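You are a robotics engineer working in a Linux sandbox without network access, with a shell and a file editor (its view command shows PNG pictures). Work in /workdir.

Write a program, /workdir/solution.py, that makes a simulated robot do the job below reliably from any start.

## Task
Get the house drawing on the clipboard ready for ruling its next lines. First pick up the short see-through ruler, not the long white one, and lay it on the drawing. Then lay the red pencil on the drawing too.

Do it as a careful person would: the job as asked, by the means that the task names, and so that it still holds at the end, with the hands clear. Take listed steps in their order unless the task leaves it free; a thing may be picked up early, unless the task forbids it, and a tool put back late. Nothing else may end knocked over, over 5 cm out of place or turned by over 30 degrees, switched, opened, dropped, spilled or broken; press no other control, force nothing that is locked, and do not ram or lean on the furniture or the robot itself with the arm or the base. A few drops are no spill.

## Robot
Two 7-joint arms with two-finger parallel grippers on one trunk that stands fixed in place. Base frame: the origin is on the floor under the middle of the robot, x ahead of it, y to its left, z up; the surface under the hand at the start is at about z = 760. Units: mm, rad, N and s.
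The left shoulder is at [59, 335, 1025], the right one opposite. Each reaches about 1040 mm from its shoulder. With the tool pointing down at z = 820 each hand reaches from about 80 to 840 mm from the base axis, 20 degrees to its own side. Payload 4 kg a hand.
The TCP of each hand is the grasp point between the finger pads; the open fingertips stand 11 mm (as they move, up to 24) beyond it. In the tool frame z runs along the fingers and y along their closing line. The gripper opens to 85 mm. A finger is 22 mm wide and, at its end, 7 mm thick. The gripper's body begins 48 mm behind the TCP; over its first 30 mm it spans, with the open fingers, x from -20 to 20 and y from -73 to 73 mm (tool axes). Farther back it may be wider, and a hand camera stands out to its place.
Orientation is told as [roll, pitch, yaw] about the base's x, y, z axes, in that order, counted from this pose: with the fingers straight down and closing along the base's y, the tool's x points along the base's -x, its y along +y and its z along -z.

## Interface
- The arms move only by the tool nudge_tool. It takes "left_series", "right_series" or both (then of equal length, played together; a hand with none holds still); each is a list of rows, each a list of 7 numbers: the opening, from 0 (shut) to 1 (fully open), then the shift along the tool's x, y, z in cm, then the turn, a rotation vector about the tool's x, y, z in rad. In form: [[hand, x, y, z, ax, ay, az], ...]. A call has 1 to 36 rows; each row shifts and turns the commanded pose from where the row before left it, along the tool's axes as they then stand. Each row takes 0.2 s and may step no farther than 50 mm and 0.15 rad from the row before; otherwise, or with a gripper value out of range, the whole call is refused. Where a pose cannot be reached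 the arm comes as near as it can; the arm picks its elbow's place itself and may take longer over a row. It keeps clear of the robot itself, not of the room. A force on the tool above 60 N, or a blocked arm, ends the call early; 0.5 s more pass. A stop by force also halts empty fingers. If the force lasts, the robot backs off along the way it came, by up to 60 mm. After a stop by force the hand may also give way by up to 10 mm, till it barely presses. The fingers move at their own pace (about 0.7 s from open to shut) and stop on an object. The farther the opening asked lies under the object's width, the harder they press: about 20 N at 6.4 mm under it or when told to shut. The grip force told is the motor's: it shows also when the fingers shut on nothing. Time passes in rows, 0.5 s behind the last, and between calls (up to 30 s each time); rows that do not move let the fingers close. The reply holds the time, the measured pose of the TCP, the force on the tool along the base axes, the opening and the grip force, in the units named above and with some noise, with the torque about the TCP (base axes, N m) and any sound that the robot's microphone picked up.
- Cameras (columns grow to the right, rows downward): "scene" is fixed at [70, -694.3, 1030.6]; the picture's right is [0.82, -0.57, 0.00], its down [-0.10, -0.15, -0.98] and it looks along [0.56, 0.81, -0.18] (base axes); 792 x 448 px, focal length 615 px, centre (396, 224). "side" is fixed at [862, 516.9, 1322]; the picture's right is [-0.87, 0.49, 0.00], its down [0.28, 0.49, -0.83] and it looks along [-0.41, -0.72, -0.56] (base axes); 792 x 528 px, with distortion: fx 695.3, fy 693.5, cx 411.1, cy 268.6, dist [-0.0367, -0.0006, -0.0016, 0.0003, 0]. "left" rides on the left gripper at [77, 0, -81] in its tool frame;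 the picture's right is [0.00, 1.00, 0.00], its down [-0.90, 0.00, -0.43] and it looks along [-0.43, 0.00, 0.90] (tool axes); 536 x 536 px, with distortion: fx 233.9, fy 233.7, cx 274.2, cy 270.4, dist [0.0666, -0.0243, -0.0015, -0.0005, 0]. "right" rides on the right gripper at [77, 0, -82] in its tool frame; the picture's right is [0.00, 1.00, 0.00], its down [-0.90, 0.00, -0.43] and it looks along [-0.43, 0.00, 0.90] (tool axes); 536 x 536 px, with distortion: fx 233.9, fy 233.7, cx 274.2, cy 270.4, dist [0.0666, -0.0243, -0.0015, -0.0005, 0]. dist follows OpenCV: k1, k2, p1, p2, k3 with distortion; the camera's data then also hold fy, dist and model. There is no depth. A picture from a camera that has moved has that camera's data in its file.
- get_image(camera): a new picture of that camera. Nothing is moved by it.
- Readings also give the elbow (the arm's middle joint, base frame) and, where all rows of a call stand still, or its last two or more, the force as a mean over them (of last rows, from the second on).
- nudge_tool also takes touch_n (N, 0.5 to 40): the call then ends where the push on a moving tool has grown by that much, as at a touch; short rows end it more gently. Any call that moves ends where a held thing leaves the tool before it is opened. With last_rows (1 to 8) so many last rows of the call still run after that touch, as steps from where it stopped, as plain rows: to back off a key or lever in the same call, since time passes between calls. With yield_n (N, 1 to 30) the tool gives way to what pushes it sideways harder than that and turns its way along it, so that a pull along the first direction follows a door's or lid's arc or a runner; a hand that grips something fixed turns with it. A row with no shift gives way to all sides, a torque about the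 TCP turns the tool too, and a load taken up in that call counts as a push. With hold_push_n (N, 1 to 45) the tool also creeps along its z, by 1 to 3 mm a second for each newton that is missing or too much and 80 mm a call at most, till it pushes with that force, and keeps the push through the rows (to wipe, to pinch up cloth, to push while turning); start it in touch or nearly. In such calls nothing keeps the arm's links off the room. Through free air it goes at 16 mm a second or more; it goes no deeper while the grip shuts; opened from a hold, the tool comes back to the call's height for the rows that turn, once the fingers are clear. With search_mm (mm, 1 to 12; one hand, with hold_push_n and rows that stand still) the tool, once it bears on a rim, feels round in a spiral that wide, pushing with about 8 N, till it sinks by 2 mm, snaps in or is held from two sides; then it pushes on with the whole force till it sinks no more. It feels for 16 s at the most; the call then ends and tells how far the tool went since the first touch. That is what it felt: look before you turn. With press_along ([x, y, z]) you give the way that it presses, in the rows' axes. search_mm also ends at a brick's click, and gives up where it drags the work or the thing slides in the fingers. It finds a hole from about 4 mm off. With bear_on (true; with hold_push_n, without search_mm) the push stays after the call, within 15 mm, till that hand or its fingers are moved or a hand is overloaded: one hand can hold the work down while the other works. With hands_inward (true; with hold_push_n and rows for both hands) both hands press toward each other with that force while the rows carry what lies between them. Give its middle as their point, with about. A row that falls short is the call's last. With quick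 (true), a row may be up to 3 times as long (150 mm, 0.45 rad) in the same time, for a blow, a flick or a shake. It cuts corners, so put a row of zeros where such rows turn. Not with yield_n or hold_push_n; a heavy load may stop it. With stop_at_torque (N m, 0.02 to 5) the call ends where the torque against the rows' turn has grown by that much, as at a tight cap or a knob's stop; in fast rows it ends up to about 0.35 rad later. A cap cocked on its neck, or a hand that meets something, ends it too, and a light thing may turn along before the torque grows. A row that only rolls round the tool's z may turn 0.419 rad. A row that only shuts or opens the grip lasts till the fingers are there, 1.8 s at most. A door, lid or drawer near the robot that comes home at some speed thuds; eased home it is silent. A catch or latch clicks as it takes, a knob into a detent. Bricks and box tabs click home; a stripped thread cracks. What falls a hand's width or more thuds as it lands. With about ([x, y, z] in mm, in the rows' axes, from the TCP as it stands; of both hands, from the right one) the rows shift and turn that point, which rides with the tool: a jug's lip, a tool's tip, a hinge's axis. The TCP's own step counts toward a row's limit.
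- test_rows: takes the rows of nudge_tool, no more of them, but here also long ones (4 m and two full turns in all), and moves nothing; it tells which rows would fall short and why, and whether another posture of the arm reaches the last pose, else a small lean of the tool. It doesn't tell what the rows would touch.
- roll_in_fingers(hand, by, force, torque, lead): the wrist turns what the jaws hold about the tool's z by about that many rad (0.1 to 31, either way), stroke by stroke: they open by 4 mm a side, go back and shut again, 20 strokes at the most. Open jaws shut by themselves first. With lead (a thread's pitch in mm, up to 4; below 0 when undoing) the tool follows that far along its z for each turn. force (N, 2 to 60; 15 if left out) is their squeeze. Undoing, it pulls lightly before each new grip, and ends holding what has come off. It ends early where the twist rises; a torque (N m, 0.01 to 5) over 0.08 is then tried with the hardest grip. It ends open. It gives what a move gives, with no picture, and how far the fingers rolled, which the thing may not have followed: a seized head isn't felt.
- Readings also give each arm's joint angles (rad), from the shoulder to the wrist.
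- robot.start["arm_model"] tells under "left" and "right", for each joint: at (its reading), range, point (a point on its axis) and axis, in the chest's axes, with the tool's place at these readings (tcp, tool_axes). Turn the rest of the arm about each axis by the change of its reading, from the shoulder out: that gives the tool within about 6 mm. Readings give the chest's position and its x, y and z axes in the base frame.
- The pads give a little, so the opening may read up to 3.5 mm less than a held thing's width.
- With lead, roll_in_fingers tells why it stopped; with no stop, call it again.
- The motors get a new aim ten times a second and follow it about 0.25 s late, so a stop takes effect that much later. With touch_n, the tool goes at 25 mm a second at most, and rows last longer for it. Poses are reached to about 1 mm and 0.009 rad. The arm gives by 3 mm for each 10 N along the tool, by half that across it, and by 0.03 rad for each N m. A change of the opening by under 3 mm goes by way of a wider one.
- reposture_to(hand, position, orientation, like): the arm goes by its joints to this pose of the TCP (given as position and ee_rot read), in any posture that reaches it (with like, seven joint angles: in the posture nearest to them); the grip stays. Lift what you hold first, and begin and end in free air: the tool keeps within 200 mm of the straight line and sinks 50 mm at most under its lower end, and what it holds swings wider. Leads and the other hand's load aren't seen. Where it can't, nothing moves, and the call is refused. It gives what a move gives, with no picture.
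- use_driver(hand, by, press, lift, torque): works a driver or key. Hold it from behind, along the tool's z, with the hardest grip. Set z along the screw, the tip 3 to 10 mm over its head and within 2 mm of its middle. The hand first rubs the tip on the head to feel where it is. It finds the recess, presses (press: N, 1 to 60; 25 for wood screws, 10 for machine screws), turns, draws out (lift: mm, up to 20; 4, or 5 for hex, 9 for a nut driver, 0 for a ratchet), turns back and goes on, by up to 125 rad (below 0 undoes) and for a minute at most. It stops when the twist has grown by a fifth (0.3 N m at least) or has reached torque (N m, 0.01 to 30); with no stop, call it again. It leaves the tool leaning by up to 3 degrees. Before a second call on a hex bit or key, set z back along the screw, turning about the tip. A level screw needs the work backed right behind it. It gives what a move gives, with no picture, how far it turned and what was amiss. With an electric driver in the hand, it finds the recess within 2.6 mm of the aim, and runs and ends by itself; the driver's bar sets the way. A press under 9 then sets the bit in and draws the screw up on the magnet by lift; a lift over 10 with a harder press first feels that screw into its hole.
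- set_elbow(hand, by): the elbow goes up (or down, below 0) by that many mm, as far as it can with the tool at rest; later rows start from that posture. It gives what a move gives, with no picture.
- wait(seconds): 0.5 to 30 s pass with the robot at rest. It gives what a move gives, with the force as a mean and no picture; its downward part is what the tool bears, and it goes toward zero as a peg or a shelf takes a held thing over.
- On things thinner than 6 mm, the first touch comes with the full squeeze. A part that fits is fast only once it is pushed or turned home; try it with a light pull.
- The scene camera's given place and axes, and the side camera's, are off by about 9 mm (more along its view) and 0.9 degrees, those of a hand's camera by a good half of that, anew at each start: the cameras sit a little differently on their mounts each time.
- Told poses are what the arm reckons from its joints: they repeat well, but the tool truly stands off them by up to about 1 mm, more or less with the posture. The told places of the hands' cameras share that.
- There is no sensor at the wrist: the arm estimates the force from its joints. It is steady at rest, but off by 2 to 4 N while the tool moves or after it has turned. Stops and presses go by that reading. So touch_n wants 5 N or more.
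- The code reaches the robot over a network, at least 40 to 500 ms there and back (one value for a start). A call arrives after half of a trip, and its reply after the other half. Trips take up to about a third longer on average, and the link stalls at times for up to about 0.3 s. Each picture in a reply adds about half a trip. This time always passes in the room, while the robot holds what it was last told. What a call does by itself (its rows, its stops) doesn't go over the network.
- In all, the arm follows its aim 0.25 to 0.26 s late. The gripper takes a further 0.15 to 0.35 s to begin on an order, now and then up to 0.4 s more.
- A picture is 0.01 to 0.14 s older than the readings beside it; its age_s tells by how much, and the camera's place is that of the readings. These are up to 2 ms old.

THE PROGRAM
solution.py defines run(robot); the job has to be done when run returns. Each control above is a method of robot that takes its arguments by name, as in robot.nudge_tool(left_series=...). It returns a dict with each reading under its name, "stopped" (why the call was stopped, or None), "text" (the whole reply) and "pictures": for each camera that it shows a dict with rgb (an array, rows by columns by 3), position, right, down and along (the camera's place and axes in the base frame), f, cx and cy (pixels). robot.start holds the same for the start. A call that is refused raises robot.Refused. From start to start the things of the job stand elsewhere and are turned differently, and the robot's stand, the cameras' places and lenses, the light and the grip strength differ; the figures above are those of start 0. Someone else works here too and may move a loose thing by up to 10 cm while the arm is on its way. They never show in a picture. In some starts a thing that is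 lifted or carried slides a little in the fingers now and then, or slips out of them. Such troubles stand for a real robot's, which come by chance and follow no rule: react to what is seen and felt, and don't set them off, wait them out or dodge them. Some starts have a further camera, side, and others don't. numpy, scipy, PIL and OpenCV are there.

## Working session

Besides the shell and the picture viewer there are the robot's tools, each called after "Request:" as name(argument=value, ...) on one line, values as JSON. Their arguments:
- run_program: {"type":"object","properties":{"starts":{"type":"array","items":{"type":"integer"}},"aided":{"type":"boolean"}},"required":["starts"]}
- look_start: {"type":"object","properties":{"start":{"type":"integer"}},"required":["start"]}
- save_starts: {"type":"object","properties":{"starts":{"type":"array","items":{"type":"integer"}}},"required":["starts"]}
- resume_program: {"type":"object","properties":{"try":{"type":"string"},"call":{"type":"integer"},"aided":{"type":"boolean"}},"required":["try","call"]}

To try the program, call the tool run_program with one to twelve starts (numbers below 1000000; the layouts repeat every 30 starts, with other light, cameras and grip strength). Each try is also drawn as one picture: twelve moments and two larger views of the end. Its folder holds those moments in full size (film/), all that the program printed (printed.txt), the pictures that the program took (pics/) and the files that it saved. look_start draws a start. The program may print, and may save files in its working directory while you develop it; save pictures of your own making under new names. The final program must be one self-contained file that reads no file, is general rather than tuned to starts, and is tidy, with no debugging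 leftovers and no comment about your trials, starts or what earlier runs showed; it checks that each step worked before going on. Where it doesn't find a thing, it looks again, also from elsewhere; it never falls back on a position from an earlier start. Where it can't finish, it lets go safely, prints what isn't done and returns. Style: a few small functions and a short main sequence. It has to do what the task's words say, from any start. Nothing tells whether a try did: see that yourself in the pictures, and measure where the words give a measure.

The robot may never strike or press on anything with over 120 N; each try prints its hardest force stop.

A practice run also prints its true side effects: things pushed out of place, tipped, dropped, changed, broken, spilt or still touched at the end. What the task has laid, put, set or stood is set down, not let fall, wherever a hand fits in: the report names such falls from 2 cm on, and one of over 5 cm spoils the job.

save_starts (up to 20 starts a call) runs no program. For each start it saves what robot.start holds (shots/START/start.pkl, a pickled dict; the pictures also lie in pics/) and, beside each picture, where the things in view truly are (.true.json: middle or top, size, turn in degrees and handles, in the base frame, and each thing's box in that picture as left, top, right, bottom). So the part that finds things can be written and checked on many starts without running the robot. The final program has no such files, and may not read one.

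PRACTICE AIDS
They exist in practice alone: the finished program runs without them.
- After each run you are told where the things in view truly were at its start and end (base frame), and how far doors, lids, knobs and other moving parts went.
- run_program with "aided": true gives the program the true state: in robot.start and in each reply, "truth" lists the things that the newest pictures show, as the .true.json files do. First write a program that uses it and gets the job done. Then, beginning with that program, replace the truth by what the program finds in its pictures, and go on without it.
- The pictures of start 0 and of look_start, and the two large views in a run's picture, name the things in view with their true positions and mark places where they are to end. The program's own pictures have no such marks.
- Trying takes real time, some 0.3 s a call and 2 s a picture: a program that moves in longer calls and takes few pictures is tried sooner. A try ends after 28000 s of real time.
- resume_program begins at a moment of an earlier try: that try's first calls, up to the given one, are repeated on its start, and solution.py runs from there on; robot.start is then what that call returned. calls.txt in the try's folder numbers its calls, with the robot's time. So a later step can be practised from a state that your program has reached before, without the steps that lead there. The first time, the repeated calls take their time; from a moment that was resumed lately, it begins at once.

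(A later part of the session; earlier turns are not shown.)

```bash
cd /workdir; mkdir -p dev; cat > dev/common.py <<'E'
import pickle, json, glob, os, numpy as np
def load(n):
    s=pickle.load(open(f'/workdir/shots/{n}/start.pkl','rb'))
    t={}
    for f in glob.glob(f'/workdir/shots/{n}/pics/*.true.json'):
        for th in json.load(open(f))['things']: t[th['name']]=th
    return s,t
E
cat > dev/summ.py <<'E'
from common import *
for n in range(40):
    s,t=load(n)
    print(n, list(s['pictures']), s['left_position'], s['right_position'], s['left_ee_rot'], s['right_ee_rot'], s['chest position'])
    for k,v in t.items():
        if k in('short ruler','two B pencil','clipboard') or n==0 or k not in load(0)[1]: print('    ',k,v['centre'],v.get('size'),v.get('yaw'),v.get('tilt'),v.get('foot_top_z'))
    print('    ', t['house drawing']['corners'])
E
cd dev; python3 summ.py
```

```text
0 ['scene', 'right', 'left', 'side'] [505.7, 198.3, 987.4] [489.1, -236.1, 1045.6] [0.0, 0.002, 0.0] [0.0, 0.0, -0.002] [0.1, -0.1, 1024.7]
     short ruler [400.0, 17.0, 761.0] [160.0, 25.0, 2.0] -94.0 0 [760.0, 762.0]
     house drawing [760.0, 50.0, 764.0] None None None None
     two B pencil [532.0, -217.0, 764.0] [122.0, 8.0, 7.0] -178.0 0 [760.0, 767.0]
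     wire clip [765.0, 188.0, 766.0] None None None None
     instrument drawer [547.0, 50.0, 659.0] None None None None
     clipboard [764.0, 73.0, 764.0] [348.0, 232.0, 9.0] -90.0 0 [760.0, 769.0]
     eraser [670.0, -390.0, 766.0] [42.0, 20.0, 12.0] -20.0 0 [760.0, 772.0]
     pencil pot [807.0, 357.0, 810.0] [82.0, 82.0, 100.0] -90.0 0 [760.0, 860.0]
     hard pencil [700.0, -450.0, 764.0] [172.0, 8.0, 7.0] -8.0 0 [760.0, 767.0]
     scrap paper sheet [785.0, -206.0, 760.0] None None None None
     pencil drawer [547.0, 457.0, 659.0] None None None None
     soft pencil [695.0, -485.0, 764.0] [148.0, 8.0, 7.0] 3.0 0 [760.0, 767.0]
     [[865.0, -99.0, 765.0], [865.0, 198.0, 763.0], [655.0, 198.0, 763.0], [655.0, -97.0, 776.0]]
1 ['scene', 'right', 'left', 'side'] [456.5, 294.8, 1046.2] [428.6, -165.3, 1056.6] [0.0, -0.002, 0.0] [0.0, 0.002, -0.002] [-0.1, -0.1, 1024.8]
     short ruler [593.0, 242.0, 761.0] [160.0, 25.0, 2.0] 65.0 0 [760.0, 762.0]
     two B pencil [430.0, -67.0, 764.0] [122.0, 8.0, 7.0] -74.0 0 [760.0, 767.0]
     lamp head [750.0, 614.0, 1061.0] None None None None
     [[915.0, -148.0, 765.0], [915.0, 148.0, 763.0], [705.0, 148.0, 763.0], [705.0, -147.0, 776.0]]
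2 ['scene', 'right', 'left', 'side'] [547.4, 347.3, 998.0] [520.7, -154.1, 1028.0] [0.0, 0.0, 0.0] [0.0, 0.0, 0.0] [-0.0, 0.2, 1024.8]
     short ruler [505.0, 327.0, 761.0] [160.0, 25.0, 2.0] 77.0 0 [760.0, 762.0]
     two B pencil [469.0, -14.0, 764.0] [122.0, 8.0, 7.0] 59.0 0 [760.0, 767.0]
     lamp head [750.0, 564.0, 1061.0] None None None None
     lamp switch [718.0, 557.0, 793.0] None None None None
     drawing lamp [750.0, 585.0, 922.0] [140.0, 140.0, 324.0] -90.0 0 [760.0, 1084.0]
     clipboard [814.0, -27.0, 764.0] [348.0, 232.0, 9.0] -90.0 0 [760.0, 769.0]
     [[915.0, -199.0, 765.0], [915.0, 98.0, 763.0], [705.0, 98.0, 763.0], [705.0, -197.0, 776.0]]
3 ['scene', 'right', 'left', 'side'] [518.5, 162.1, 1013.6] [494.1, -316.2, 1020.5] [0.0, 0.0, -0.002] [0.0, -0.002, 0.0] [0.1, -0.2, 1025.0]
     short ruler [530.0, 39.0, 761.0] [160.0, 25.0, 2.0] -45.0 0 [760.0, 762.0]
     two B pencil [508.0, -284.0, 764.0] [122.0, 8.0, 7.0] -67.0 0 [760.0, 767.0]
     clipboard [764.0, 23.0, 764.0] [348.0, 232.0, 9.0] -90.0 0 [760.0, 769.0]
     [[865.0, -149.0, 765.0], [865.0, 148.0, 763.0], [655.0, 148.0, 763.0], [655.0, -147.0, 776.0]]
4 ['scene', 'right', 'left', 'side'] [524.5, 142.4, 985.8] [463.8, -283.7, 1042.3] [0.002, 0.0, 0.0] [0.0, -0.002, 0.0] [-0.0, -0.1, 1024.8]
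     short ruler [432.0, 221.0, 761.0] [160.0, 25.0, 2.0] -112.0 0 [760.0, 762.0]
     two B pencil [617.0, -284.0, 764.0] [122.0, 8.0, 7.0] -42.0 0 [760.0, 767.0]
     clipboard [814.0, -27.0, 764.0] [348.0, 232.0, 9.0] -90.0 0 [760.0, 769.0]
     eraser drawer [597.0, -457.0, 659.0] None None None None
     [[915.0, -199.0, 765.0], [915.0, 98.0, 763.0], [705.0, 98.0, 763.0], [705.0, -197.0, 776.0]]
5 ['scene', 'right', 'left', 'side'] [446.0, 112.0, 1041.0] [522.3, -347.4, 978.0] [0.0, 0.0, 0.0] [0.0, -0.002, 0.0] [0.1, 0.0, 1024.6]
     short ruler [425.0, 13.0, 761.0] [160.0, 25.0, 2.0] 122.0 0 [760.0, 762.0]
     two B pencil [458.0, -177.0, 764.0] [122.0, 8.0, 7.0] 61.0 0 [760.0, 767.0]
     colour pencil [900.0, -400.0, 764.0] [175.0, 8.0, 7.0] -2.0 0 [760.0, 767.0]
     clipboard [764.0, 23.0, 764.0] [348.0, 232.0, 9.0] -90.0 0 [760.0, 769.0]
     shavings drawer [766.0, -665.0, 781.0] None None None None
     [[865.0, -148.0, 765.0], [865.0, 148.0, 763.0], [655.0, 148.0, 763.0], [655.0, -147.0, 776.0]]
6 ['scene', 'right', 'left', 'side'] [437.9, 138.9, 1057.6] [557.3, -286.0, 954.7] [0.0, 0.0, -0.002] [0.0, 0.002, 0.0] [0.0, 0.1, 1024.9]
     short ruler [579.0, 325.0, 761.0] [160.0, 25.0, 2.0] 73.0 0 [760.0, 762.0]
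     two B pencil [399.0, -348.0, 764.0] [122.0, 8.0, 7.0] -128.0 0 [760.0, 767.0]
     eraser drawer [547.0, -407.0, 659.0] None None None None
     colour pencil [890.0, -435.0, 764.0] [145.0, 8.0, 7.0] 1.0 0 [760.0, 767.0]
     clipboard [764.0, 23.0, 764.0] [348.0, 232.0, 9.0] -90.0 0 [760.0, 769.0]
     [[865.0, -149.0, 765.0], [865.0, 148.0, 763.0], [655.0, 148.0, 763.0], [655.0, -147.0, 776.0]]
7 ['scene', 'right', 'left', 'side'] [572.5, 255.6, 967.9] [495.2, -223.9, 1035.7] [0.002, 0.0, -0.002] [0.002, -0.002, 0.0] [-0.0, -0.1, 1024.9]
     short ruler [329.0, 132.0, 761.0] [160.0, 25.0, 2.0] 99.0 0 [760.0, 762.0]
     two B pencil [392.0, -161.0, 764.0] [122.0, 8.0, 7.0] -123.0 0 [760.0, 767.0]
     lamp head [650.0, 564.0, 1061.0] None None None None
     lamp switch [618.0, 557.0, 793.0] None None None None
     clipboard [714.0, -27.0, 764.0] [348.0, 232.0, 9.0] -90.0 0 [760.0, 769.0]
     drawing lamp [650.0, 585.0, 922.0] [140.0, 140.0, 324.0] -90.0 0 [760.0, 1084.0]
     broad set square [923.0, 319.0, 761.0] [150.0, 150.0, 2.0] -82.0 0 [760.0, 762.0]
     eraser drawer [497.0, -457.0, 659.0] None None None None
     [[815.0, -199.0, 765.0], [815.0, 98.0, 763.0], [605.0, 98.0, 763.0], [605.0, -197.0, 776.0]]
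8 ['scene', 'right', 'left', 'side'] [517.3, 167.0, 994.1] [526.1, -234.7, 998.8] [0.0, 0.0, 0.0] [0.0, 0.0, 0.0] [-0.1, 0.1, 1024.7]
     short ruler [483.0, 318.0, 761.0] [160.0, 25.0, 2.0] -91.0 0 [760.0, 762.0]
     two B pencil [486.0, -350.0, 764.0] [122.0, 8.0, 7.0] -144.0 0 [760.0, 767.0]
     clipboard [814.0, 23.0, 764.0] [348.0, 232.0, 9.0] -90.0 0 [760.0, 769.0]
     [[915.0, -148.0, 765.0], [915.0, 148.0, 763.0], [705.0, 148.0, 763.0], [705.0, -147.0, 776.0]]
9 ['scene', 'right', 'left', 'side'] [465.2, 280.5, 1030.1] [450.8, -89.8, 1039.6] [0.0, 0.0, 0.0] [0.0, 0.0, 0.0] [-0.1, -0.2, 1024.8]
     short ruler [554.0, 352.0, 761.0] [160.0, 25.0, 2.0] -8.0 0 [760.0, 762.0]
     two B pencil [428.0, -10.0, 764.0] [122.0, 8.0, 7.0] -176.0 0 [760.0, 767.0]
     [[865.0, -99.0, 765.0], [865.0, 198.0, 763.0], [655.0, 198.0, 763.0], [655.0, -97.0, 776.0]]
10 ['scene', 'right', 'left', 'side'] [513.3, 179.8, 1027.4] [551.0, -298.9, 985.1] [-0.001, 0.0, 0.005] [0.0, 0.0, 0.0] [0.0, 0.0, 1024.6]
     short ruler [507.0, 81.0, 761.0] [160.0, 25.0, 2.0] 155.0 0 [760.0, 762.0]
     two B pencil [445.0, -318.0, 764.0] [122.0, 8.0, 7.0] 129.0 0 [760.0, 767.0]
     clipboard [764.0, 73.0, 764.0] [348.0, 232.0, 9.0] -90.0 0 [760.0, 769.0]
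     colour pencil [900.0, -350.0, 764.0] [175.0, 8.0, 7.0] -2.0 0 [760.0, 767.0]
     shavings drawer [766.0, -615.0, 781.0] None None None None
     [[865.0, -98.0, 765.0], [865.0, 198.0, 763.0], [655.0, 198.0, 763.0], [655.0, -97.0, 776.0]]
11 ['scene', 'right', 'left', 'side'] [534.6, 327.9, 994.9] [504.7, -201.2, 1013.1] [0.002, 0.0, 0.0] [0.0, -0.002, 0.0] [0.0, -0.2, 1024.7]
     short ruler [448.0, 89.0, 761.0] [160.0, 25.0, 2.0] 172.0 0 [760.0, 762.0]
     two B pencil [535.0, -6.0, 764.0] [122.0, 8.0, 7.0] -161.0 0 [760.0, 767.0]
     eraser drawer [597.0, -357.0, 659.0] None None None None
     lamp head [750.0, 664.0, 1061.0] None None None None
     lamp switch [718.0, 657.0, 793.0] None None None None
     clipboard [814.0, 73.0, 764.0] [348.0, 232.0, 9.0] -90.0 0 [760.0, 769.0]
     [[915.0, -99.0, 765.0], [915.0, 198.0, 763.0], [705.0, 198.0, 763.0], [705.0, -97.0, 776.0]]
12 ['scene', 'right', 'left', 'side'] [512.8, 177.3, 1035.1] [563.5, -331.8, 967.0] [0.0, 0.003, -0.002] [-0.002, 0.001, 0.0] [-0.0, 0.2, 1024.8]
     short ruler [410.0, 145.0, 761.0] [160.0, 25.0, 2.0] 38.0 0 [760.0, 762.0]
     two B pencil [467.0, -245.0, 764.0] [122.0, 8.0, 7.0] 122.0 0 [760.0, 767.0]
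     eraser drawer [547.0, -357.0, 659.0] None None None None
     colour pencil [900.0, -350.0, 764.0] [175.0, 8.0, 7.0] -2.0 0 [760.0, 767.0]
     clipboard [764.0, 73.0, 764.0] [348.0, 232.0, 9.0] -90.0 0 [760.0, 769.0]
     shavings drawer [766.0, -615.0, 781.0] None None None None
     sharpener crank [770.0, -684.0, 819.0] None None None None
     [[865.0, -98.0, 765.0], [865.0, 198.0, 763.0], [655.0, 198.0, 763.0], [655.0, -97.0, 776.0]]
13 ['scene', 'right', 'left', 'side'] [489.2, 345.7, 1058.1] [532.1, -110.0, 1015.0] [0.0, 0.0, 0.0] [0.002, 0.0, 0.0] [-0.1, 0.1, 1024.8]
     short ruler [570.0, 313.0, 761.0] [160.0, 25.0, 2.0] -153.0 0 [760.0, 762.0]
     two B pencil [542.0, -3.0, 764.0] [122.0, 8.0, 7.0] 40.0 0 [760.0, 767.0]
     clipboard [764.0, 73.0, 764.0] [348.0, 232.0, 9.0] -90.0 0 [760.0, 769.0]
     lamp switch [668.0, 657.0, 793.0] None None None None
     [[865.0, -99.0, 765.0], [865.0, 198.0, 763.0], [655.0, 198.0, 763.0], [655.0, -97.0, 776.0]]
14 ['scene', 'right', 'left', 'side'] [481.9, 401.6, 1004.8] [533.3, -104.4, 1011.9] [0.0, 0.0, 0.0] [0.002, 0.0, 0.0] [-0.0, 0.1, 1024.9]
     short ruler [615.0, 342.0, 761.0] [160.0, 25.0, 2.0] -100.0 0 [760.0, 762.0]
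     two B pencil [565.0, 85.0, 764.0] [122.0, 8.0, 7.0] -90.0 0 [760.0, 767.0]
     lamp head [700.0, 614.0, 1061.0] None None None None
     lamp switch [668.0, 607.0, 793.0] None None None None
     clipboard [764.0, 23.0, 764.0] [348.0, 232.0, 9.0] -90.0 0 [760.0, 769.0]
     drawing lamp [700.0, 635.0, 922.0] [140.0, 140.0, 324.0] -90.0 0 [760.0, 1084.0]
     [[865.0, -149.0, 765.0], [865.0, 148.0, 763.0], [655.0, 148.0, 763.0], [655.0, -147.0, 776.0]]
15 ['scene', 'right', 'left', 'side'] [528.5, 125.3, 978.4] [513.0, -360.0, 1011.4] [0.0, 0.0, 0.0] [0.0, 0.0, 0.0] [-0.0, -0.0, 1024.7]
     short ruler [403.0, 84.0, 761.0] [160.0, 25.0, 2.0] -75.0 0 [760.0, 762.0]
     two B pencil [546.0, -382.0, 764.0] [122.0, 8.0, 7.0] -170.0 0 [760.0, 767.0]
     clipboard [764.0, -27.0, 764.0] [348.0, 232.0, 9.0] -90.0 0 [760.0, 769.0]
     eraser drawer [547.0, -457.0, 659.0] None None None None
     [[865.0, -198.0, 765.0], [865.0, 98.0, 763.0], [655.0, 98.0, 763.0], [655.0, -197.0, 776.0]]
16 ['scene', 'right', 'left', 'side'] [529.2, 123.8, 1007.4] [540.7, -317.9, 961.1] [0.0, 0.0, 0.0] [0.0, 0.0, 0.0] [0.1, 0.1, 1024.8]
     short ruler [622.0, -79.0, 761.0] [160.0, 25.0, 2.0] -90.0 0 [760.0, 762.0]
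     two B pencil [535.0, -79.0, 764.0] [122.0, 8.0, 7.0] -19.0 0 [760.0, 767.0]
     clipboard [764.0, -27.0, 764.0] [348.0, 232.0, 9.0] -90.0 0 [760.0, 769.0]
     colour pencil [890.0, -485.0, 764.0] [145.0, 8.0, 7.0] 1.0 0 [760.0, 767.0]
     [[865.0, -199.0, 765.0], [865.0, 98.0, 763.0], [655.0, 98.0, 763.0], [655.0, -197.0, 775.0]]
17 ['scene', 'right', 'left', 'side'] [504.8, 201.9, 1045.6] [544.4, -310.2, 983.7] [0.0, -0.002, 0.0] [0.0, 0.0, 0.0] [-0.0, 0.0, 1024.8]
     short ruler [389.0, 40.0, 761.0] [160.0, 25.0, 2.0] 50.0 0 [760.0, 762.0]
     two B pencil [400.0, -226.0, 764.0] [122.0, 8.0, 7.0] 6.0 0 [760.0, 767.0]
     clipboard [764.0, 73.0, 764.0] [348.0, 232.0, 9.0] -90.0 0 [760.0, 769.0]
     colour pencil [900.0, -350.0, 764.0] [175.0, 8.0, 7.0] -2.0 0 [760.0, 767.0]
     shavings drawer [766.0, -615.0, 781.0] None None None None
     [[865.0, -99.0, 765.0], [865.0, 198.0, 763.0], [655.0, 198.0, 763.0], [655.0, -97.0, 776.0]]
18 ['scene', 'right', 'left', 'side'] [471.8, 268.4, 1020.7] [512.3, -181.2, 1017.9] [-0.002, 0.0, 0.0] [0.002, -0.002, 0.0] [0.1, 0.0, 1024.9]
     short ruler [430.0, 111.0, 761.0] [160.0, 25.0, 2.0] -174.0 0 [760.0, 762.0]
     two B pencil [348.0, 10.0, 764.0] [122.0, 8.0, 7.0] 0.0 0 [760.0, 767.0]
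     clipboard [714.0, 23.0, 764.0] [348.0, 232.0, 9.0] -90.0 0 [760.0, 769.0]
     eraser drawer [497.0, -407.0, 659.0] None None None None
     lamp switch [618.0, 607.0, 793.0] None None None None
     [[815.0, -149.0, 765.0], [815.0, 148.0, 763.0], [605.0, 148.0, 763.0], [605.0, -147.0, 776.0]]
19 ['scene', 'right', 'left', 'side'] [511.9, 182.7, 957.7] [446.5, -310.7, 1038.7] [0.0, 0.0, 0.0] [0.0, -0.002, -0.002] [0.0, -0.1, 1024.7]
     short ruler [372.0, 90.0, 761.0] [160.0, 25.0, 2.0] -89.0 0 [760.0, 762.0]
     two B pencil [400.0, -274.0, 764.0] [122.0, 8.0, 7.0] 89.0 0 [760.0, 767.0]
     clipboard [764.0, 23.0, 764.0] [348.0, 232.0, 9.0] -90.0 0 [760.0, 769.0]
     [[865.0, -149.0, 765.0], [865.0, 148.0, 763.0], [655.0, 148.0, 763.0], [655.0, -147.0, 776.0]]
20 ['scene', 'right', 'left', 'side'] [490.4, 233.3, 1041.9] [432.2, -158.9, 1054.7] [0.0, 0.0, 0.0] [0.002, 0.0, -0.002] [0.0, -0.0, 1024.8]
     short ruler [531.0, 165.0, 761.0] [160.0, 25.0, 2.0] 5.0 0 [760.0, 762.0]
     two B pencil [509.0, -12.0, 764.0] [122.0, 8.0, 7.0] 110.0 0 [760.0, 767.0]
     lamp head [700.0, 564.0, 1061.0] None None None None
     lamp switch [668.0, 557.0, 793.0] None None None None
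     [[865.0, -198.0, 765.0], [865.0, 98.0, 763.0], [655.0, 98.0, 763.0], [655.0, -197.0, 776.0]]
21 ['scene', 'right', 'left', 'side'] [519.6, 385.5, 987.3] [520.7, -155.9, 1032.0] [0.0, 0.0, 0.0] [0.0, 0.0, 0.0] [0.0, -0.0, 1024.9]
     short ruler [411.0, 242.0, 761.0] [160.0, 25.0, 2.0] 157.0 0 [760.0, 762.0]
     two B pencil [432.0, 3.0, 764.0] [122.0, 8.0, 7.0] 157.0 0 [760.0, 767.0]
     lamp head [700.0, 664.0, 1061.0] None None None None
     lamp switch [668.0, 657.0, 793.0] None None None None
     drawing lamp [700.0, 685.0, 922.0] [140.0, 140.0, 324.0] -90.0 0 [760.0, 1084.0]
     clipboard [764.0, 73.0, 764.0] [348.0, 232.0, 9.0] -90.0 0 [760.0, 769.0]
     [[865.0, -99.0, 765.0], [865.0, 198.0, 763.0], [655.0, 198.0, 763.0], [655.0, -97.0, 776.0]]
22 ['scene', 'right', 'left', 'side'] [564.7, 272.1, 961.2] [519.4, -160.8, 969.6] [0.002, 0.0, 0.0] [0.0, 0.0, -0.002] [0.1, 0.0, 1024.8]
     short ruler [397.0, 318.0, 761.0] [160.0, 25.0, 2.0] 136.0 0 [760.0, 762.0]
     two B pencil [519.0, -178.0, 764.0] [122.0, 8.0, 7.0] 33.0 0 [760.0, 767.0]
     clipboard [764.0, 23.0, 764.0] [348.0, 232.0, 9.0] -90.0 0 [760.0, 769.0]
     lamp switch [668.0, 607.0, 793.0] None None None None
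     drawing lamp [700.0, 635.0, 922.0] [140.0, 140.0, 324.0] -90.0 0 [760.0, 1084.0]
     broad set square [973.0, 369.0, 761.0] [150.0, 150.0, 2.0] -82.0 0 [760.0, 762.0]
     [[865.0, -149.0, 765.0], [865.0, 148.0, 763.0], [655.0, 148.0, 763.0], [655.0, -147.0, 776.0]]
23 ['scene', 'right', 'left', 'side'] [435.3, 325.2, 1049.5] [447.0, -109.5, 1040.2] [0.0, -0.002, 0.0] [0.002, -0.002, -0.007] [0.1, 0.1, 1024.9]
     short ruler [543.0, 286.0, 761.0] [160.0, 25.0, 2.0] -92.0 0 [760.0, 762.0]
     two B pencil [431.0, -10.0, 764.0] [122.0, 8.0, 7.0] -61.0 0 [760.0, 767.0]
     lamp head [750.0, 614.0, 1061.0] None None None None
     [[915.0, -148.0, 765.0], [915.0, 148.0, 763.0], [705.0, 148.0, 763.0], [705.0, -147.0, 776.0]]
24 ['scene', 'right', 'left', 'side'] [448.2, 104.0, 1055.5] [462.9, -285.3, 1039.3] [0.0, 0.0, 0.0] [0.0, 0.0, -0.002] [0.1, 0.1, 1024.8]
     short ruler [528.0, 58.0, 761.0] [160.0, 25.0, 2.0] -84.0 0 [760.0, 762.0]
     two B pencil [426.0, -206.0, 764.0] [122.0, 8.0, 7.0] 155.0 0 [760.0, 767.0]
     clipboard [764.0, -27.0, 764.0] [348.0, 232.0, 9.0] -90.0 0 [760.0, 769.0]
     [[865.0, -199.0, 765.0], [865.0, 98.0, 763.0], [655.0, 98.0, 763.0], [655.0, -197.0, 776.0]]
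25 ['scene', 'right', 'left', 'side'] [501.1, 211.0, 993.9] [465.9, -279.9, 1056.9] [0.0, -0.002, 0.0] [0.0, 0.0, -0.002] [-0.0, 0.1, 1024.7]
     short ruler [449.0, 134.0, 761.0] [160.0, 25.0, 2.0] -159.0 0 [760.0, 762.0]
     two B pencil [506.0, -291.0, 764.0] [122.0, 8.0, 7.0] 12.0 0 [760.0, 767.0]
     clipboard [764.0, 23.0, 764.0] [348.0, 232.0, 9.0] -90.0 0 [760.0, 769.0]
     [[865.0, -149.0, 765.0], [865.0, 148.0, 763.0], [655.0, 148.0, 763.0], [655.0, -147.0, 776.0]]
26 ['scene', 'right', 'left', 'side'] [531.6, 112.9, 1002.5] [578.5, -407.3, 968.2] [0.0, 0.0, 0.0] [-0.002, 0.0, 0.001] [0.0, 0.2, 1024.7]
     short ruler [511.0, 121.0, 761.0] [160.0, 25.0, 2.0] -64.0 0 [760.0, 762.0]
     two B pencil [388.0, -358.0, 764.0] [122.0, 8.0, 7.0] -51.0 0 [760.0, 767.0]
     eraser drawer [547.0, -407.0, 659.0] None None None None
     clipboard [764.0, 23.0, 764.0] [348.0, 232.0, 9.0] -90.0 0 [760.0, 769.0]
     colour pencil [900.0, -400.0, 764.0] [175.0, 8.0, 7.0] -2.0 0 [760.0, 767.0]
     shavings drawer [766.0, -665.0, 781.0] None None None None
     sharpener crank [770.0, -734.0, 819.0] None None None None
     [[865.0, -149.0, 765.0], [865.0, 148.0, 763.0], [655.0, 148.0, 763.0], [655.0, -147.0, 776.0]]
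27 ['scene', 'right', 'left', 'side'] [543.5, 311.2, 956.0] [514.4, -175.1, 1003.1] [-0.002, 0.002, 0.0] [0.0, 0.0, 0.0] [0.1, 0.1, 1024.9]
     short ruler [563.0, 314.0, 761.0] [160.0, 25.0, 2.0] -39.0 0 [760.0, 762.0]
     two B pencil [418.0, -93.0, 764.0] [122.0, 8.0, 7.0] 9.0 0 [760.0, 767.0]
     lamp head [700.0, 614.0, 1061.0] None None None None
     lamp switch [668.0, 607.0, 793.0] None None None None
     drawing lamp [700.0, 635.0, 922.0] [140.0, 140.0, 324.0] -90.0 0 [760.0, 1084.0]
     clipboard [764.0, 23.0, 764.0] [348.0, 232.0, 9.0] -90.0 0 [760.0, 769.0]
     [[865.0, -149.0, 765.0], [865.0, 148.0, 763.0], [655.0, 148.0, 763.0], [655.0, -147.0, 776.0]]
28 ['scene', 'right', 'left', 'side'] [539.6, 319.6, 968.7] [535.7, -93.1, 989.5] [0.0, 0.0, 0.0] [0.0, 0.0, -0.002] [-0.1, 0.0, 1024.8]
     short ruler [357.0, 306.0, 761.0] [160.0, 25.0, 2.0] 46.0 0 [760.0, 762.0]
     two B pencil [398.0, -4.0, 764.0] [122.0, 8.0, 7.0] 121.0 0 [760.0, 767.0]
     clipboard [714.0, 23.0, 764.0] [348.0, 232.0, 9.0] -90.0 0 [760.0, 769.0]
     lamp head [650.0, 614.0, 1061.0] None None None None
     lamp switch [618.0, 607.0, 793.0] None None None None
     drawing lamp [650.0, 635.0, 922.0] [140.0, 140.0, 324.0] -90.0 0 [760.0, 1084.0]
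     broad set square [923.0, 369.0, 761.0] [150.0, 150.0, 2.0] -82.0 0 [760.0, 762.0]
     long ruler [888.0, 10.0, 761.0] [310.0, 32.0, 2.0] 88.0 0 [760.0, 762.0]
     [[815.0, -149.0, 765.0], [815.0, 148.0, 763.0], [605.0, 148.0, 763.0], [605.0, -147.0, 776.0]]
29 ['scene', 'right', 'left', 'side'] [498.4, 217.2, 988.4] [469.2, -274.5, 1028.6] [0.0, 0.0, 0.0] [0.0, 0.0, -0.002] [-0.1, -0.1, 1025.0]
     short ruler [540.0, 262.0, 761.0] [160.0, 25.0, 2.0] -174.0 0 [760.0, 762.0]
     two B pencil [561.0, -345.0, 764.0] [122.0, 8.0, 7.0] -180.0 0 [760.0, 767.0]
     lamp head [700.0, 564.0, 1061.0] None None None None
     clipboard [764.0, -27.0, 764.0] [348.0, 232.0, 9.0] -90.0 0 [760.0, 769.0]
     lamp switch [668.0, 557.0, 793.0] None None None None
     [[865.0, -199.0, 765.0], [865.0, 98.0, 763.0], [655.0, 98.0, 763.0], [655.0, -197.0, 776.0]]
30 ['scene', 'right', 'left', 'side'] [432.8, 156.1, 1051.0] [460.8, -289.7, 1039.6] [0.0, 0.002, 0.0] [-0.002, -0.002, 0.0] [-0.1, 0.0, 1024.8]
     short ruler [400.0, 17.0, 761.0] [160.0, 25.0, 2.0] -94.0 0 [760.0, 762.0]
     two B pencil [532.0, -217.0, 764.0] [122.0, 8.0, 7.0] -178.0 0 [760.0, 767.0]
     clipboard [764.0, 73.0, 764.0] [348.0, 232.0, 9.0] -90.0 0 [760.0, 769.0]
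     [[865.0, -99.0, 765.0], [865.0, 198.0, 763.0], [655.0, 198.0, 763.0], [655.0, -97.0, 776.0]]
31 ['scene', 'right', 'left', 'side'] [493.9, 227.4, 1032.7] [502.1, -209.1, 1018.9] [0.0, -0.002, 0.0] [0.002, 0.0, -0.002] [0.0, 0.0, 1024.8]
     short ruler [593.0, 242.0, 761.0] [160.0, 25.0, 2.0] 65.0 0 [760.0, 762.0]
     two B pencil [430.0, -67.0, 764.0] [122.0, 8.0, 7.0] -74.0 0 [760.0, 767.0]
     [[915.0, -149.0, 765.0], [915.0, 148.0, 763.0], [705.0, 148.0, 763.0], [705.0, -147.0, 776.0]]
32 ['scene', 'right', 'left', 'side'] [562.2, 393.0, 962.6] [511.5, -184.5, 1014.4] [-0.002, 0.0, 0.0] [0.002, -0.003, -0.005] [0.0, 0.1, 1024.7]
     short ruler [505.0, 327.0, 761.0] [160.0, 25.0, 2.0] 77.0 0 [760.0, 762.0]
     two B pencil [469.0, -14.0, 764.0] [122.0, 8.0, 7.0] 59.0 0 [760.0, 767.0]
     lamp head [750.0, 564.0, 1061.0] None None None None
     lamp switch [718.0, 557.0, 793.0] None None None None
     drawing lamp [750.0, 585.0, 922.0] [140.0, 140.0, 324.0] -90.0 0 [760.0, 1084.0]
     clipboard [814.0, -27.0, 764.0] [348.0, 232.0, 9.0] -90.0 0 [760.0, 769.0]
     [[915.0, -199.0, 765.0], [915.0, 98.0, 763.0], [705.0, 98.0, 763.0], [705.0, -197.0, 776.0]]
33 ['scene', 'right', 'left', 'side'] [453.4, 76.7, 1057.3] [486.0, -243.2, 1052.2] [0.0, 0.0, 0.0] [0.002, -0.001, 0.0] [-0.0, 0.1, 1024.9]
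     short ruler [530.0, 39.0, 761.0] [160.0, 25.0, 2.0] -45.0 0 [760.0, 762.0]
     two B pencil [508.0, -284.0, 764.0] [122.0, 8.0, 7.0] -67.0 0 [760.0, 767.0]
     clipboard [764.0, 23.0, 764.0] [348.0, 232.0, 9.0] -90.0 0 [760.0, 769.0]
     [[865.0, -149.0, 765.0], [865.0, 148.0, 763.0], [655.0, 148.0, 763.0], [655.0, -147.0, 776.0]]
34 ['scene', 'right', 'left', 'side'] [505.6, 197.6, 1031.8] [506.3, -199.3, 1030.5] [-0.002, 0.0, 0.0] [0.0, -0.002, -0.002] [0.2, -0.1, 1025.0]
     short ruler [432.0, 221.0, 761.0] [160.0, 25.0, 2.0] -112.0 0 [760.0, 762.0]
     two B pencil [617.0, -284.0, 764.0] [122.0, 8.0, 7.0] -42.0 0 [760.0, 767.0]
     lamp head [750.0, 564.0, 1061.0] None None None None
     clipboard [814.0, -27.0, 764.0] [348.0, 232.0, 9.0] -90.0 0 [760.0, 769.0]
     [[915.0, -198.0, 765.0], [915.0, 98.0, 763.0], [705.0, 98.0, 763.0], [705.0, -197.0, 776.0]]
35 ['scene', 'right', 'left', 'side'] [436.4, 144.9, 1055.8] [517.5, -329.5, 997.3] [0.0, 0.0, 0.0] [0.0, -0.002, -0.002] [-0.1, 0.0, 1024.9]
     short ruler [425.0, 13.0, 761.0] [160.0, 25.0, 2.0] 122.0 0 [760.0, 762.0]
     two B pencil [458.0, -177.0, 764.0] [122.0, 8.0, 7.0] 61.0 0 [760.0, 767.0]
     eraser drawer [547.0, -407.0, 659.0] None None None None
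     colour pencil [900.0, -400.0, 764.0] [175.0, 8.0, 7.0] -2.0 0 [760.0, 767.0]
     [[865.0, -149.0, 765.0], [865.0, 148.0, 763.0], [655.0, 148.0, 763.0], [655.0, -147.0, 776.0]]
36 ['scene', 'right', 'left', 'side'] [432.2, 159.0, 1061.3] [505.1, -200.7, 1051.1] [-0.002, -0.003, 0.0] [0.0, 0.0, -0.002] [0.0, 0.0, 1024.9]
     short ruler [579.0, 325.0, 761.0] [160.0, 25.0, 2.0] 73.0 0 [760.0, 762.0]
     two B pencil [399.0, -348.0, 764.0] [122.0, 8.0, 7.0] -128.0 0 [760.0, 767.0]
     clipboard [764.0, 23.0, 764.0] [348.0, 232.0, 9.0] -90.0 0 [760.0, 769.0]
     [[865.0, -149.0, 765.0], [865.0, 148.0, 763.0], [655.0, 148.0, 763.0], [655.0, -147.0, 776.0]]
37 ['scene', 'right', 'left', 'side'] [518.2, 164.0, 950.5] [496.3, -221.2, 1061.2] [0.0, 0.0, 0.0] [0.0, -0.002, 0.0] [0.0, 0.1, 1024.7]
     short ruler [329.0, 132.0, 761.0] [160.0, 25.0, 2.0] 99.0 0 [760.0, 762.0]
     two B pencil [392.0, -161.0, 764.0] [122.0, 8.0, 7.0] -123.0 0 [760.0, 767.0]
     clipboard [714.0, -27.0, 764.0] [348.0, 232.0, 9.0] -90.0 0 [760.0, 769.0]
     [[815.0, -199.0, 765.0], [815.0, 98.0, 763.0], [605.0, 98.0, 763.0], [605.0, -197.0, 776.0]]
38 ['scene', 'right', 'left', 'side'] [522.1, 153.1, 1016.0] [427.7, -169.6, 1061.5] [0.0, -0.002, -0.002] [0.0, -0.002, 0.0] [-0.1, 0.0, 1024.9]
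     short ruler [483.0, 318.0, 761.0] [160.0, 25.0, 2.0] -91.0 0 [760.0, 762.0]
     two B pencil [486.0, -350.0, 764.0] [122.0, 8.0, 7.0] -144.0 0 [760.0, 767.0]
     clipboard [814.0, 23.0, 764.0] [348.0, 232.0, 9.0] -90.0 0 [760.0, 769.0]
     [[915.0, -149.0, 765.0], [915.0, 148.0, 763.0], [705.0, 148.0, 763.0], [705.0, -147.0, 776.0]]
39 ['scene', 'right', 'left', 'side'] [469.3, 274.5, 1054.6] [534.4, -99.1, 1000.0] [-0.002, -0.002, 0.0] [0.0, 0.0, 0.0] [0.1, -0.1, 1024.9]
     short ruler [554.0, 352.0, 761.0] [160.0, 25.0, 2.0] -8.0 0 [760.0, 762.0]
     two B pencil [428.0, -10.0, 764.0] [122.0, 8.0, 7.0] -176.0 0 [760.0, 767.0]
     clipboard [764.0, 73.0, 764.0] [348.0, 232.0, 9.0] -90.0 0 [760.0, 769.0]
     [[865.0, -98.0, 765.0], [865.0, 198.0, 763.0], [655.0, 198.0, 763.0], [655.0, -97.0, 776.0]]
```

```bash
cd /workdir/dev; cat >> common.py <<'E'
import cv2
def project(c,P):
    P=np.asarray(P,float); d=P-np.asarray(c['position'])
    z=d@np.asarray(c['along']); z=np.where(z>1,z,np.nan)
    x=d@np.asarray(c['right'])/z; y=d@np.asarray(c['down'])/z
    r2=x*x+y*y
    if c.get('dist') is not None:
        k1,k2,p1,p2,k3=c['dist']
        g=1+k1*r2+k2*r2**2+k3*r2**3
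        x,y=x*g+2*p1*x*y+p2*(r2+2*x*x), y*g+p1*(r2+2*y*y)+2*p2*x*y
    u=c['f']*x+c['cx']; v=c.get('fy',c['f'])*y+c['cy']
    bad=~(r2<2.6)
    return np.where(bad,-1e3,u),np.where(bad,-1e3,v)
def ortho(c,x0=250,x1=1050,y0=-600,y1=600,s=1.0,z=761):
    xs=np.arange(x1,x0,-s); ys=np.arange(y1,y0,-s)
    X,Y=np.meshgrid(xs,ys,indexing='ij')
    u,v=project(c,np.stack([X,Y,np.full_like(X,z)],-1))
    return cv2.remap(c['rgb'],u.astype('f4'),v.astype('f4'),cv2.INTER_CUBIC)
def save(p,im): cv2.imwrite(p,im[...,::-1] if im.ndim==3 else im)
E
python3 -c "
from common import *
for k in range(2):
    rows=[]
    for r in range(3):
        rows.append(np.hstack([load(k*12+r*4+i)[0]['pictures']['left']['rgb'] for i in range(4)]))
    save(f'm{k}.png',np.vstack(rows))
for n in range(0,40,3):
    s,t=load(n)
    for c,p in s['pictures'].items(): print(n,c,p['rgb'].shape,p['position'],p['along'],p['f'],p['cx'],p['cy'],p.get('dist'),p.get('model'))
"
```

```text
0 scene (448, 792, 3) [  70.  -694.3 1030.6] [ 0.5601  0.8093 -0.1771] 615.4 396.0 224.0 None None
0 right (536, 536, 3) [ 412.4 -236.7 1127.1] [ 4.314e-01 -2.000e-04 -9.021e-01] 233.9 274.2 270.4 [ 0.0666 -0.0243 -0.0015 -0.0005  0.    ] radial
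0 left (536, 536, 3) [ 428.9  198.7 1069.8] [ 4.301e-01  3.000e-04 -9.028e-01] 233.9 274.2 270.4 [ 0.0666 -0.0243 -0.0015 -0.0005  0.    ] radial
0 side (528, 792, 3) [ 862.   516.9 1322. ] [-0.4067 -0.7186 -0.5642] 695.3 411.1 268.6 [-0.0367 -0.0006 -0.0016  0.0003  0.    ] radial
3 scene (448, 792, 3) [ 775.5  557.6 1178.3] [-0.3652 -0.8446 -0.3915] 615.4 396.0 224.0 None None
3 right (536, 536, 3) [ 416.3 -317.1 1101.9] [ 4.300e-01  4.000e-04 -9.028e-01] 233.9 274.2 270.4 [ 0.0666 -0.0243 -0.0015 -0.0005  0.    ] radial
3 left (536, 536, 3) [ 442.   162.4 1095.8] [ 4.288e-01 -4.000e-04 -9.035e-01] 233.9 274.2 270.4 [ 0.0666 -0.0243 -0.0015 -0.0005  0.    ] radial
3 side (528, 792, 3) [  84.4 -429.3 1429.5] [ 0.5391  0.5068 -0.6727] 641.0 411.1 268.6 [-0.0367 -0.0006 -0.0016  0.0003  0.    ] radial
6 scene (448, 792, 3) [ 145.9  774.2 1274.6] [ 0.4082 -0.7838 -0.468 ] 589.0 396.0 224.0 None None
6 right (536, 536, 3) [ 479.8 -286.7 1036.2] [ 0.4291  0.0014 -0.9033] 233.9 274.2 270.4 [ 0.0666 -0.0243 -0.0015 -0.0005  0.    ] radial
6 left (536, 536, 3) [ 362.3  139.4 1137. ] [ 4.294e-01  1.000e-04 -9.031e-01] 233.9 274.2 270.4 [ 0.0666 -0.0243 -0.0015 -0.0005  0.    ] radial
6 side (528, 792, 3) [ 684.2  636.1 1521.7] [-0.2097 -0.6414 -0.738 ] 490.3 411.1 268.6 [-0.0367 -0.0006 -0.0016  0.0003  0.    ] radial
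9 scene (448, 792, 3) [1032.  -343.5 1228.5] [-0.6698  0.5701 -0.4757] 606.1 396.0 224.0 None None
9 right (536, 536, 3) [ 374.6  -89.  1121.5] [ 0.4296 -0.0011 -0.903 ] 233.9 274.2 270.4 [ 0.0666 -0.0243 -0.0015 -0.0005  0.    ] radial
9 left (536, 536, 3) [ 388.1  280.1 1112.2] [ 4.300e-01 -6.000e-04 -9.029e-01] 233.9 274.2 270.4 [ 0.0666 -0.0243 -0.0015 -0.0005  0.    ] radial
9 side (528, 792, 3) [ 929.4  530.  1452.8] [-0.5088 -0.5089 -0.6943] 600.9 411.1 268.6 [-0.0367 -0.0006 -0.0016  0.0003  0.    ] radial
12 scene (448, 792, 3) [ 846.9  582.6 1237.9] [-0.4953 -0.7365 -0.4607] 612.2 396.0 224.0 None None
12 right (536, 536, 3) [ 487.2 -331.3 1048.3] [ 4.293e-01  4.000e-04 -9.032e-01] 233.9 274.2 270.4 [ 0.0666 -0.0243 -0.0015 -0.0005  0.    ] radial
12 left (536, 536, 3) [ 435.9  177.2 1117.7] [ 0.426   0.0014 -0.9047] 233.9 274.2 270.4 [ 0.0666 -0.0243 -0.0015 -0.0005  0.    ] radial
12 side (528, 792, 3) [ 143.6 -423.5 1579.7] [ 0.3474  0.4951 -0.7963] 626.0 411.1 268.6 [-0.0367 -0.0006 -0.0016  0.0003  0.    ] radial
15 scene (448, 792, 3) [ 889.4 -764.3 1230.9] [-0.4622  0.7573 -0.4614] 573.8 396.0 224.0 None None
15 right (536, 536, 3) [ 436.3 -360.8 1093. ] [ 4.298e-01 -6.000e-04 -9.030e-01] 233.9 274.2 270.4 [ 0.0666 -0.0243 -0.0015 -0.0005  0.    ] radial
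15 left (536, 536, 3) [ 451.9  125.6 1060.7] [ 4.290e-01 -9.000e-04 -9.033e-01] 233.9 274.2 270.4 [ 0.0666 -0.0243 -0.0015 -0.0005  0.    ] radial
15 side (528, 792, 3) [ -85.1 -479.6 1441.6] [ 0.6083  0.5087 -0.6093] 695.3 411.1 268.6 [-0.0367 -0.0006 -0.0016  0.0003  0.    ] radial
18 scene (448, 792, 3) [  49.1  692.1 1186. ] [ 0.4995 -0.7838 -0.3689] 615.4 396.0 224.0 None None
18 right (536, 536, 3) [ 434.7 -181.5 1099.3] [ 0.4316  0.0016 -0.9021] 233.9 274.2 270.4 [ 0.0666 -0.0243 -0.0015 -0.0005  0.    ] radial
18 left (536, 536, 3) [ 395.3  268.9 1102.8] [ 0.4304 -0.0014 -0.9027] 233.9 274.2 270.4 [ 0.0666 -0.0243 -0.0015 -0.0005  0.    ] radial
18 side (528, 792, 3) [ 870.7 -137.3 1518.9] [-0.5378  0.2288 -0.8114] 546.4 411.1 268.6 [-0.0367 -0.0006 -0.0016  0.0003  0.    ] radial
21 scene (448, 792, 3) [1016.7 -413.2 1059.7] [-0.712   0.655  -0.2532] 615.4 396.0 224.0 None None
21 right (536, 536, 3) [ 444.3 -155.7 1113.7] [ 4.312e-01 -8.000e-04 -9.022e-01] 233.9 274.2 270.4 [ 0.0666 -0.0243 -0.0015 -0.0005  0.    ] radial
21 left (536, 536, 3) [ 442.5  385.4 1069.5] [ 4.315e-01  6.000e-04 -9.022e-01] 233.9 274.2 270.4 [ 0.0666 -0.0243 -0.0015 -0.0005  0.    ] radial
21 side (528, 792, 3) [ 958.9  550.3 1328.7] [-0.5815 -0.5991 -0.5504] 695.3 411.1 268.6 [-0.0367 -0.0006 -0.0016  0.0003  0.    ] radial
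24 scene (448, 792, 3) [ 697.4 -742.4 1209.9] [-0.287   0.8643 -0.4131] 615.4 396.0 224.0 None None
24 right (536, 536, 3) [ 385.  -284.9 1121.3] [ 4.310e-01 -8.000e-04 -9.024e-01] 233.9 274.2 270.4 [ 0.0666 -0.0243 -0.0015 -0.0005  0.    ] radial
24 left (536, 536, 3) [ 371.5  104.1 1137.9] [ 4.311e-01 -4.000e-04 -9.023e-01] 233.9 274.2 270.4 [ 0.0666 -0.0243 -0.0015 -0.0005  0.    ] radial
24 side (528, 792, 3) [ 703.2  514.5 1348. ] [-0.2586 -0.7521 -0.6062] 669.5 411.1 268.6 [-0.0367 -0.0006 -0.0016  0.0003  0.    ] radial
27 scene (448, 792, 3) [ 963.6 -530.8 1085.9] [-0.6422  0.7126 -0.2824] 615.4 396.0 224.0 None None
27 right (536, 536, 3) [ 436.7 -175.2 1084.8] [ 4.305e-01 -4.000e-04 -9.026e-01] 233.9 274.2 270.4 [ 0.0666 -0.0243 -0.0015 -0.0005  0.    ] radial
27 left (536, 536, 3) [ 466.9  311.3 1038.4] [ 0.4284 -0.0017 -0.9037] 233.9 274.2 270.4 [ 0.0666 -0.0243 -0.0015 -0.0005  0.    ] radial
27 side (528, 792, 3) [1002.1  546.5 1347.5] [-0.5768 -0.5908 -0.5642] 672.4 411.1 268.6 [-0.0367 -0.0006 -0.0016  0.0003  0.    ] radial
30 scene (448, 792, 3) [ 712.  -807.  1069.2] [-0.2599  0.9374 -0.2319] 615.4 396.0 224.0 None None
30 right (536, 536, 3) [ 383.3 -289.1 1121.2] [ 0.4327 -0.0024 -0.9016] 233.9 274.2 270.4 [ 0.0666 -0.0243 -0.0015 -0.0005  0.    ] radial
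30 left (536, 536, 3) [ 356.1  155.7 1133.5] [ 4.297e-01 -6.000e-04 -9.030e-01] 233.9 274.2 270.4 [ 0.0666 -0.0243 -0.0015 -0.0005  0.    ] radial
30 side (528, 792, 3) [ 885.6  252.8 1507.4] [-0.4912 -0.3338 -0.8045] 568.7 411.1 268.6 [-0.0367 -0.0006 -0.0016  0.0003  0.    ] radial
33 scene (448, 792, 3) [ 948.3  484.8 1029.3] [-0.6243 -0.7541 -0.2038] 615.4 396.0 224.0 None None
33 right (536, 536, 3) [ 409.6 -244.1 1133.7] [ 4.312e-01  8.000e-04 -9.022e-01] 233.9 274.2 270.4 [ 0.0666 -0.0243 -0.0015 -0.0005  0.    ] radial
33 left (536, 536, 3) [ 376.3   76.9 1139.5] [ 4.305e-01 -2.000e-04 -9.026e-01] 233.9 274.2 270.4 [ 0.0666 -0.0243 -0.0015 -0.0005  0.    ] radial
33 side (528, 792, 3) [ 732.5 -703.  1339.4] [-0.2895  0.7484 -0.5968] 645.8 411.1 268.6 [-0.0367 -0.0006 -0.0016  0.0003  0.    ] radial
36 scene (448, 792, 3) [ 346.  -883.2 1064.5] [ 0.0524  0.9627 -0.2655] 615.4 396.0 224.0 None None
36 right (536, 536, 3) [ 427.7 -201.2 1132.6] [ 4.292e-01 -2.000e-04 -9.033e-01] 233.9 274.2 270.4 [ 0.0666 -0.0243 -0.0015 -0.0005  0.    ] radial
36 left (536, 536, 3) [ 355.3  159.2 1143.2] [ 4.312e-01 -2.000e-04 -9.022e-01] 233.9 274.2 270.4 [ 0.0666 -0.0243 -0.0015 -0.0005  0.    ] radial
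36 side (528, 792, 3) [ 987.5 -237.5 1608.7] [-0.5329  0.2193 -0.8173] 673.5 411.1 268.6 [-0.0367 -0.0006 -0.0016  0.0003  0.    ] radial
39 scene (448, 792, 3) [ 232.7 -589.2 1142.9] [ 0.2939  0.8987 -0.3256] 615.4 396.0 224.0 None None
39 right (536, 536, 3) [ 458.4  -98.7 1081.8] [ 0.4311 -0.0016 -0.9023] 233.9 274.2 270.4 [ 0.0666 -0.0243 -0.0015 -0.0005  0.    ] radial
39 left (536, 536, 3) [ 392.   274.5 1136.7] [ 0.4321 -0.002  -0.9018] 233.9 274.2 270.4 [ 0.0666 -0.0243 -0.0015 -0.0005  0.    ] radial
39 side (528, 792, 3) [ 894.   601.3 1416.6] [-0.4612 -0.5905 -0.6623] 613.2 411.1 268.6 [-0.0367 -0.0006 -0.0016  0.0003  0.    ] radial
```

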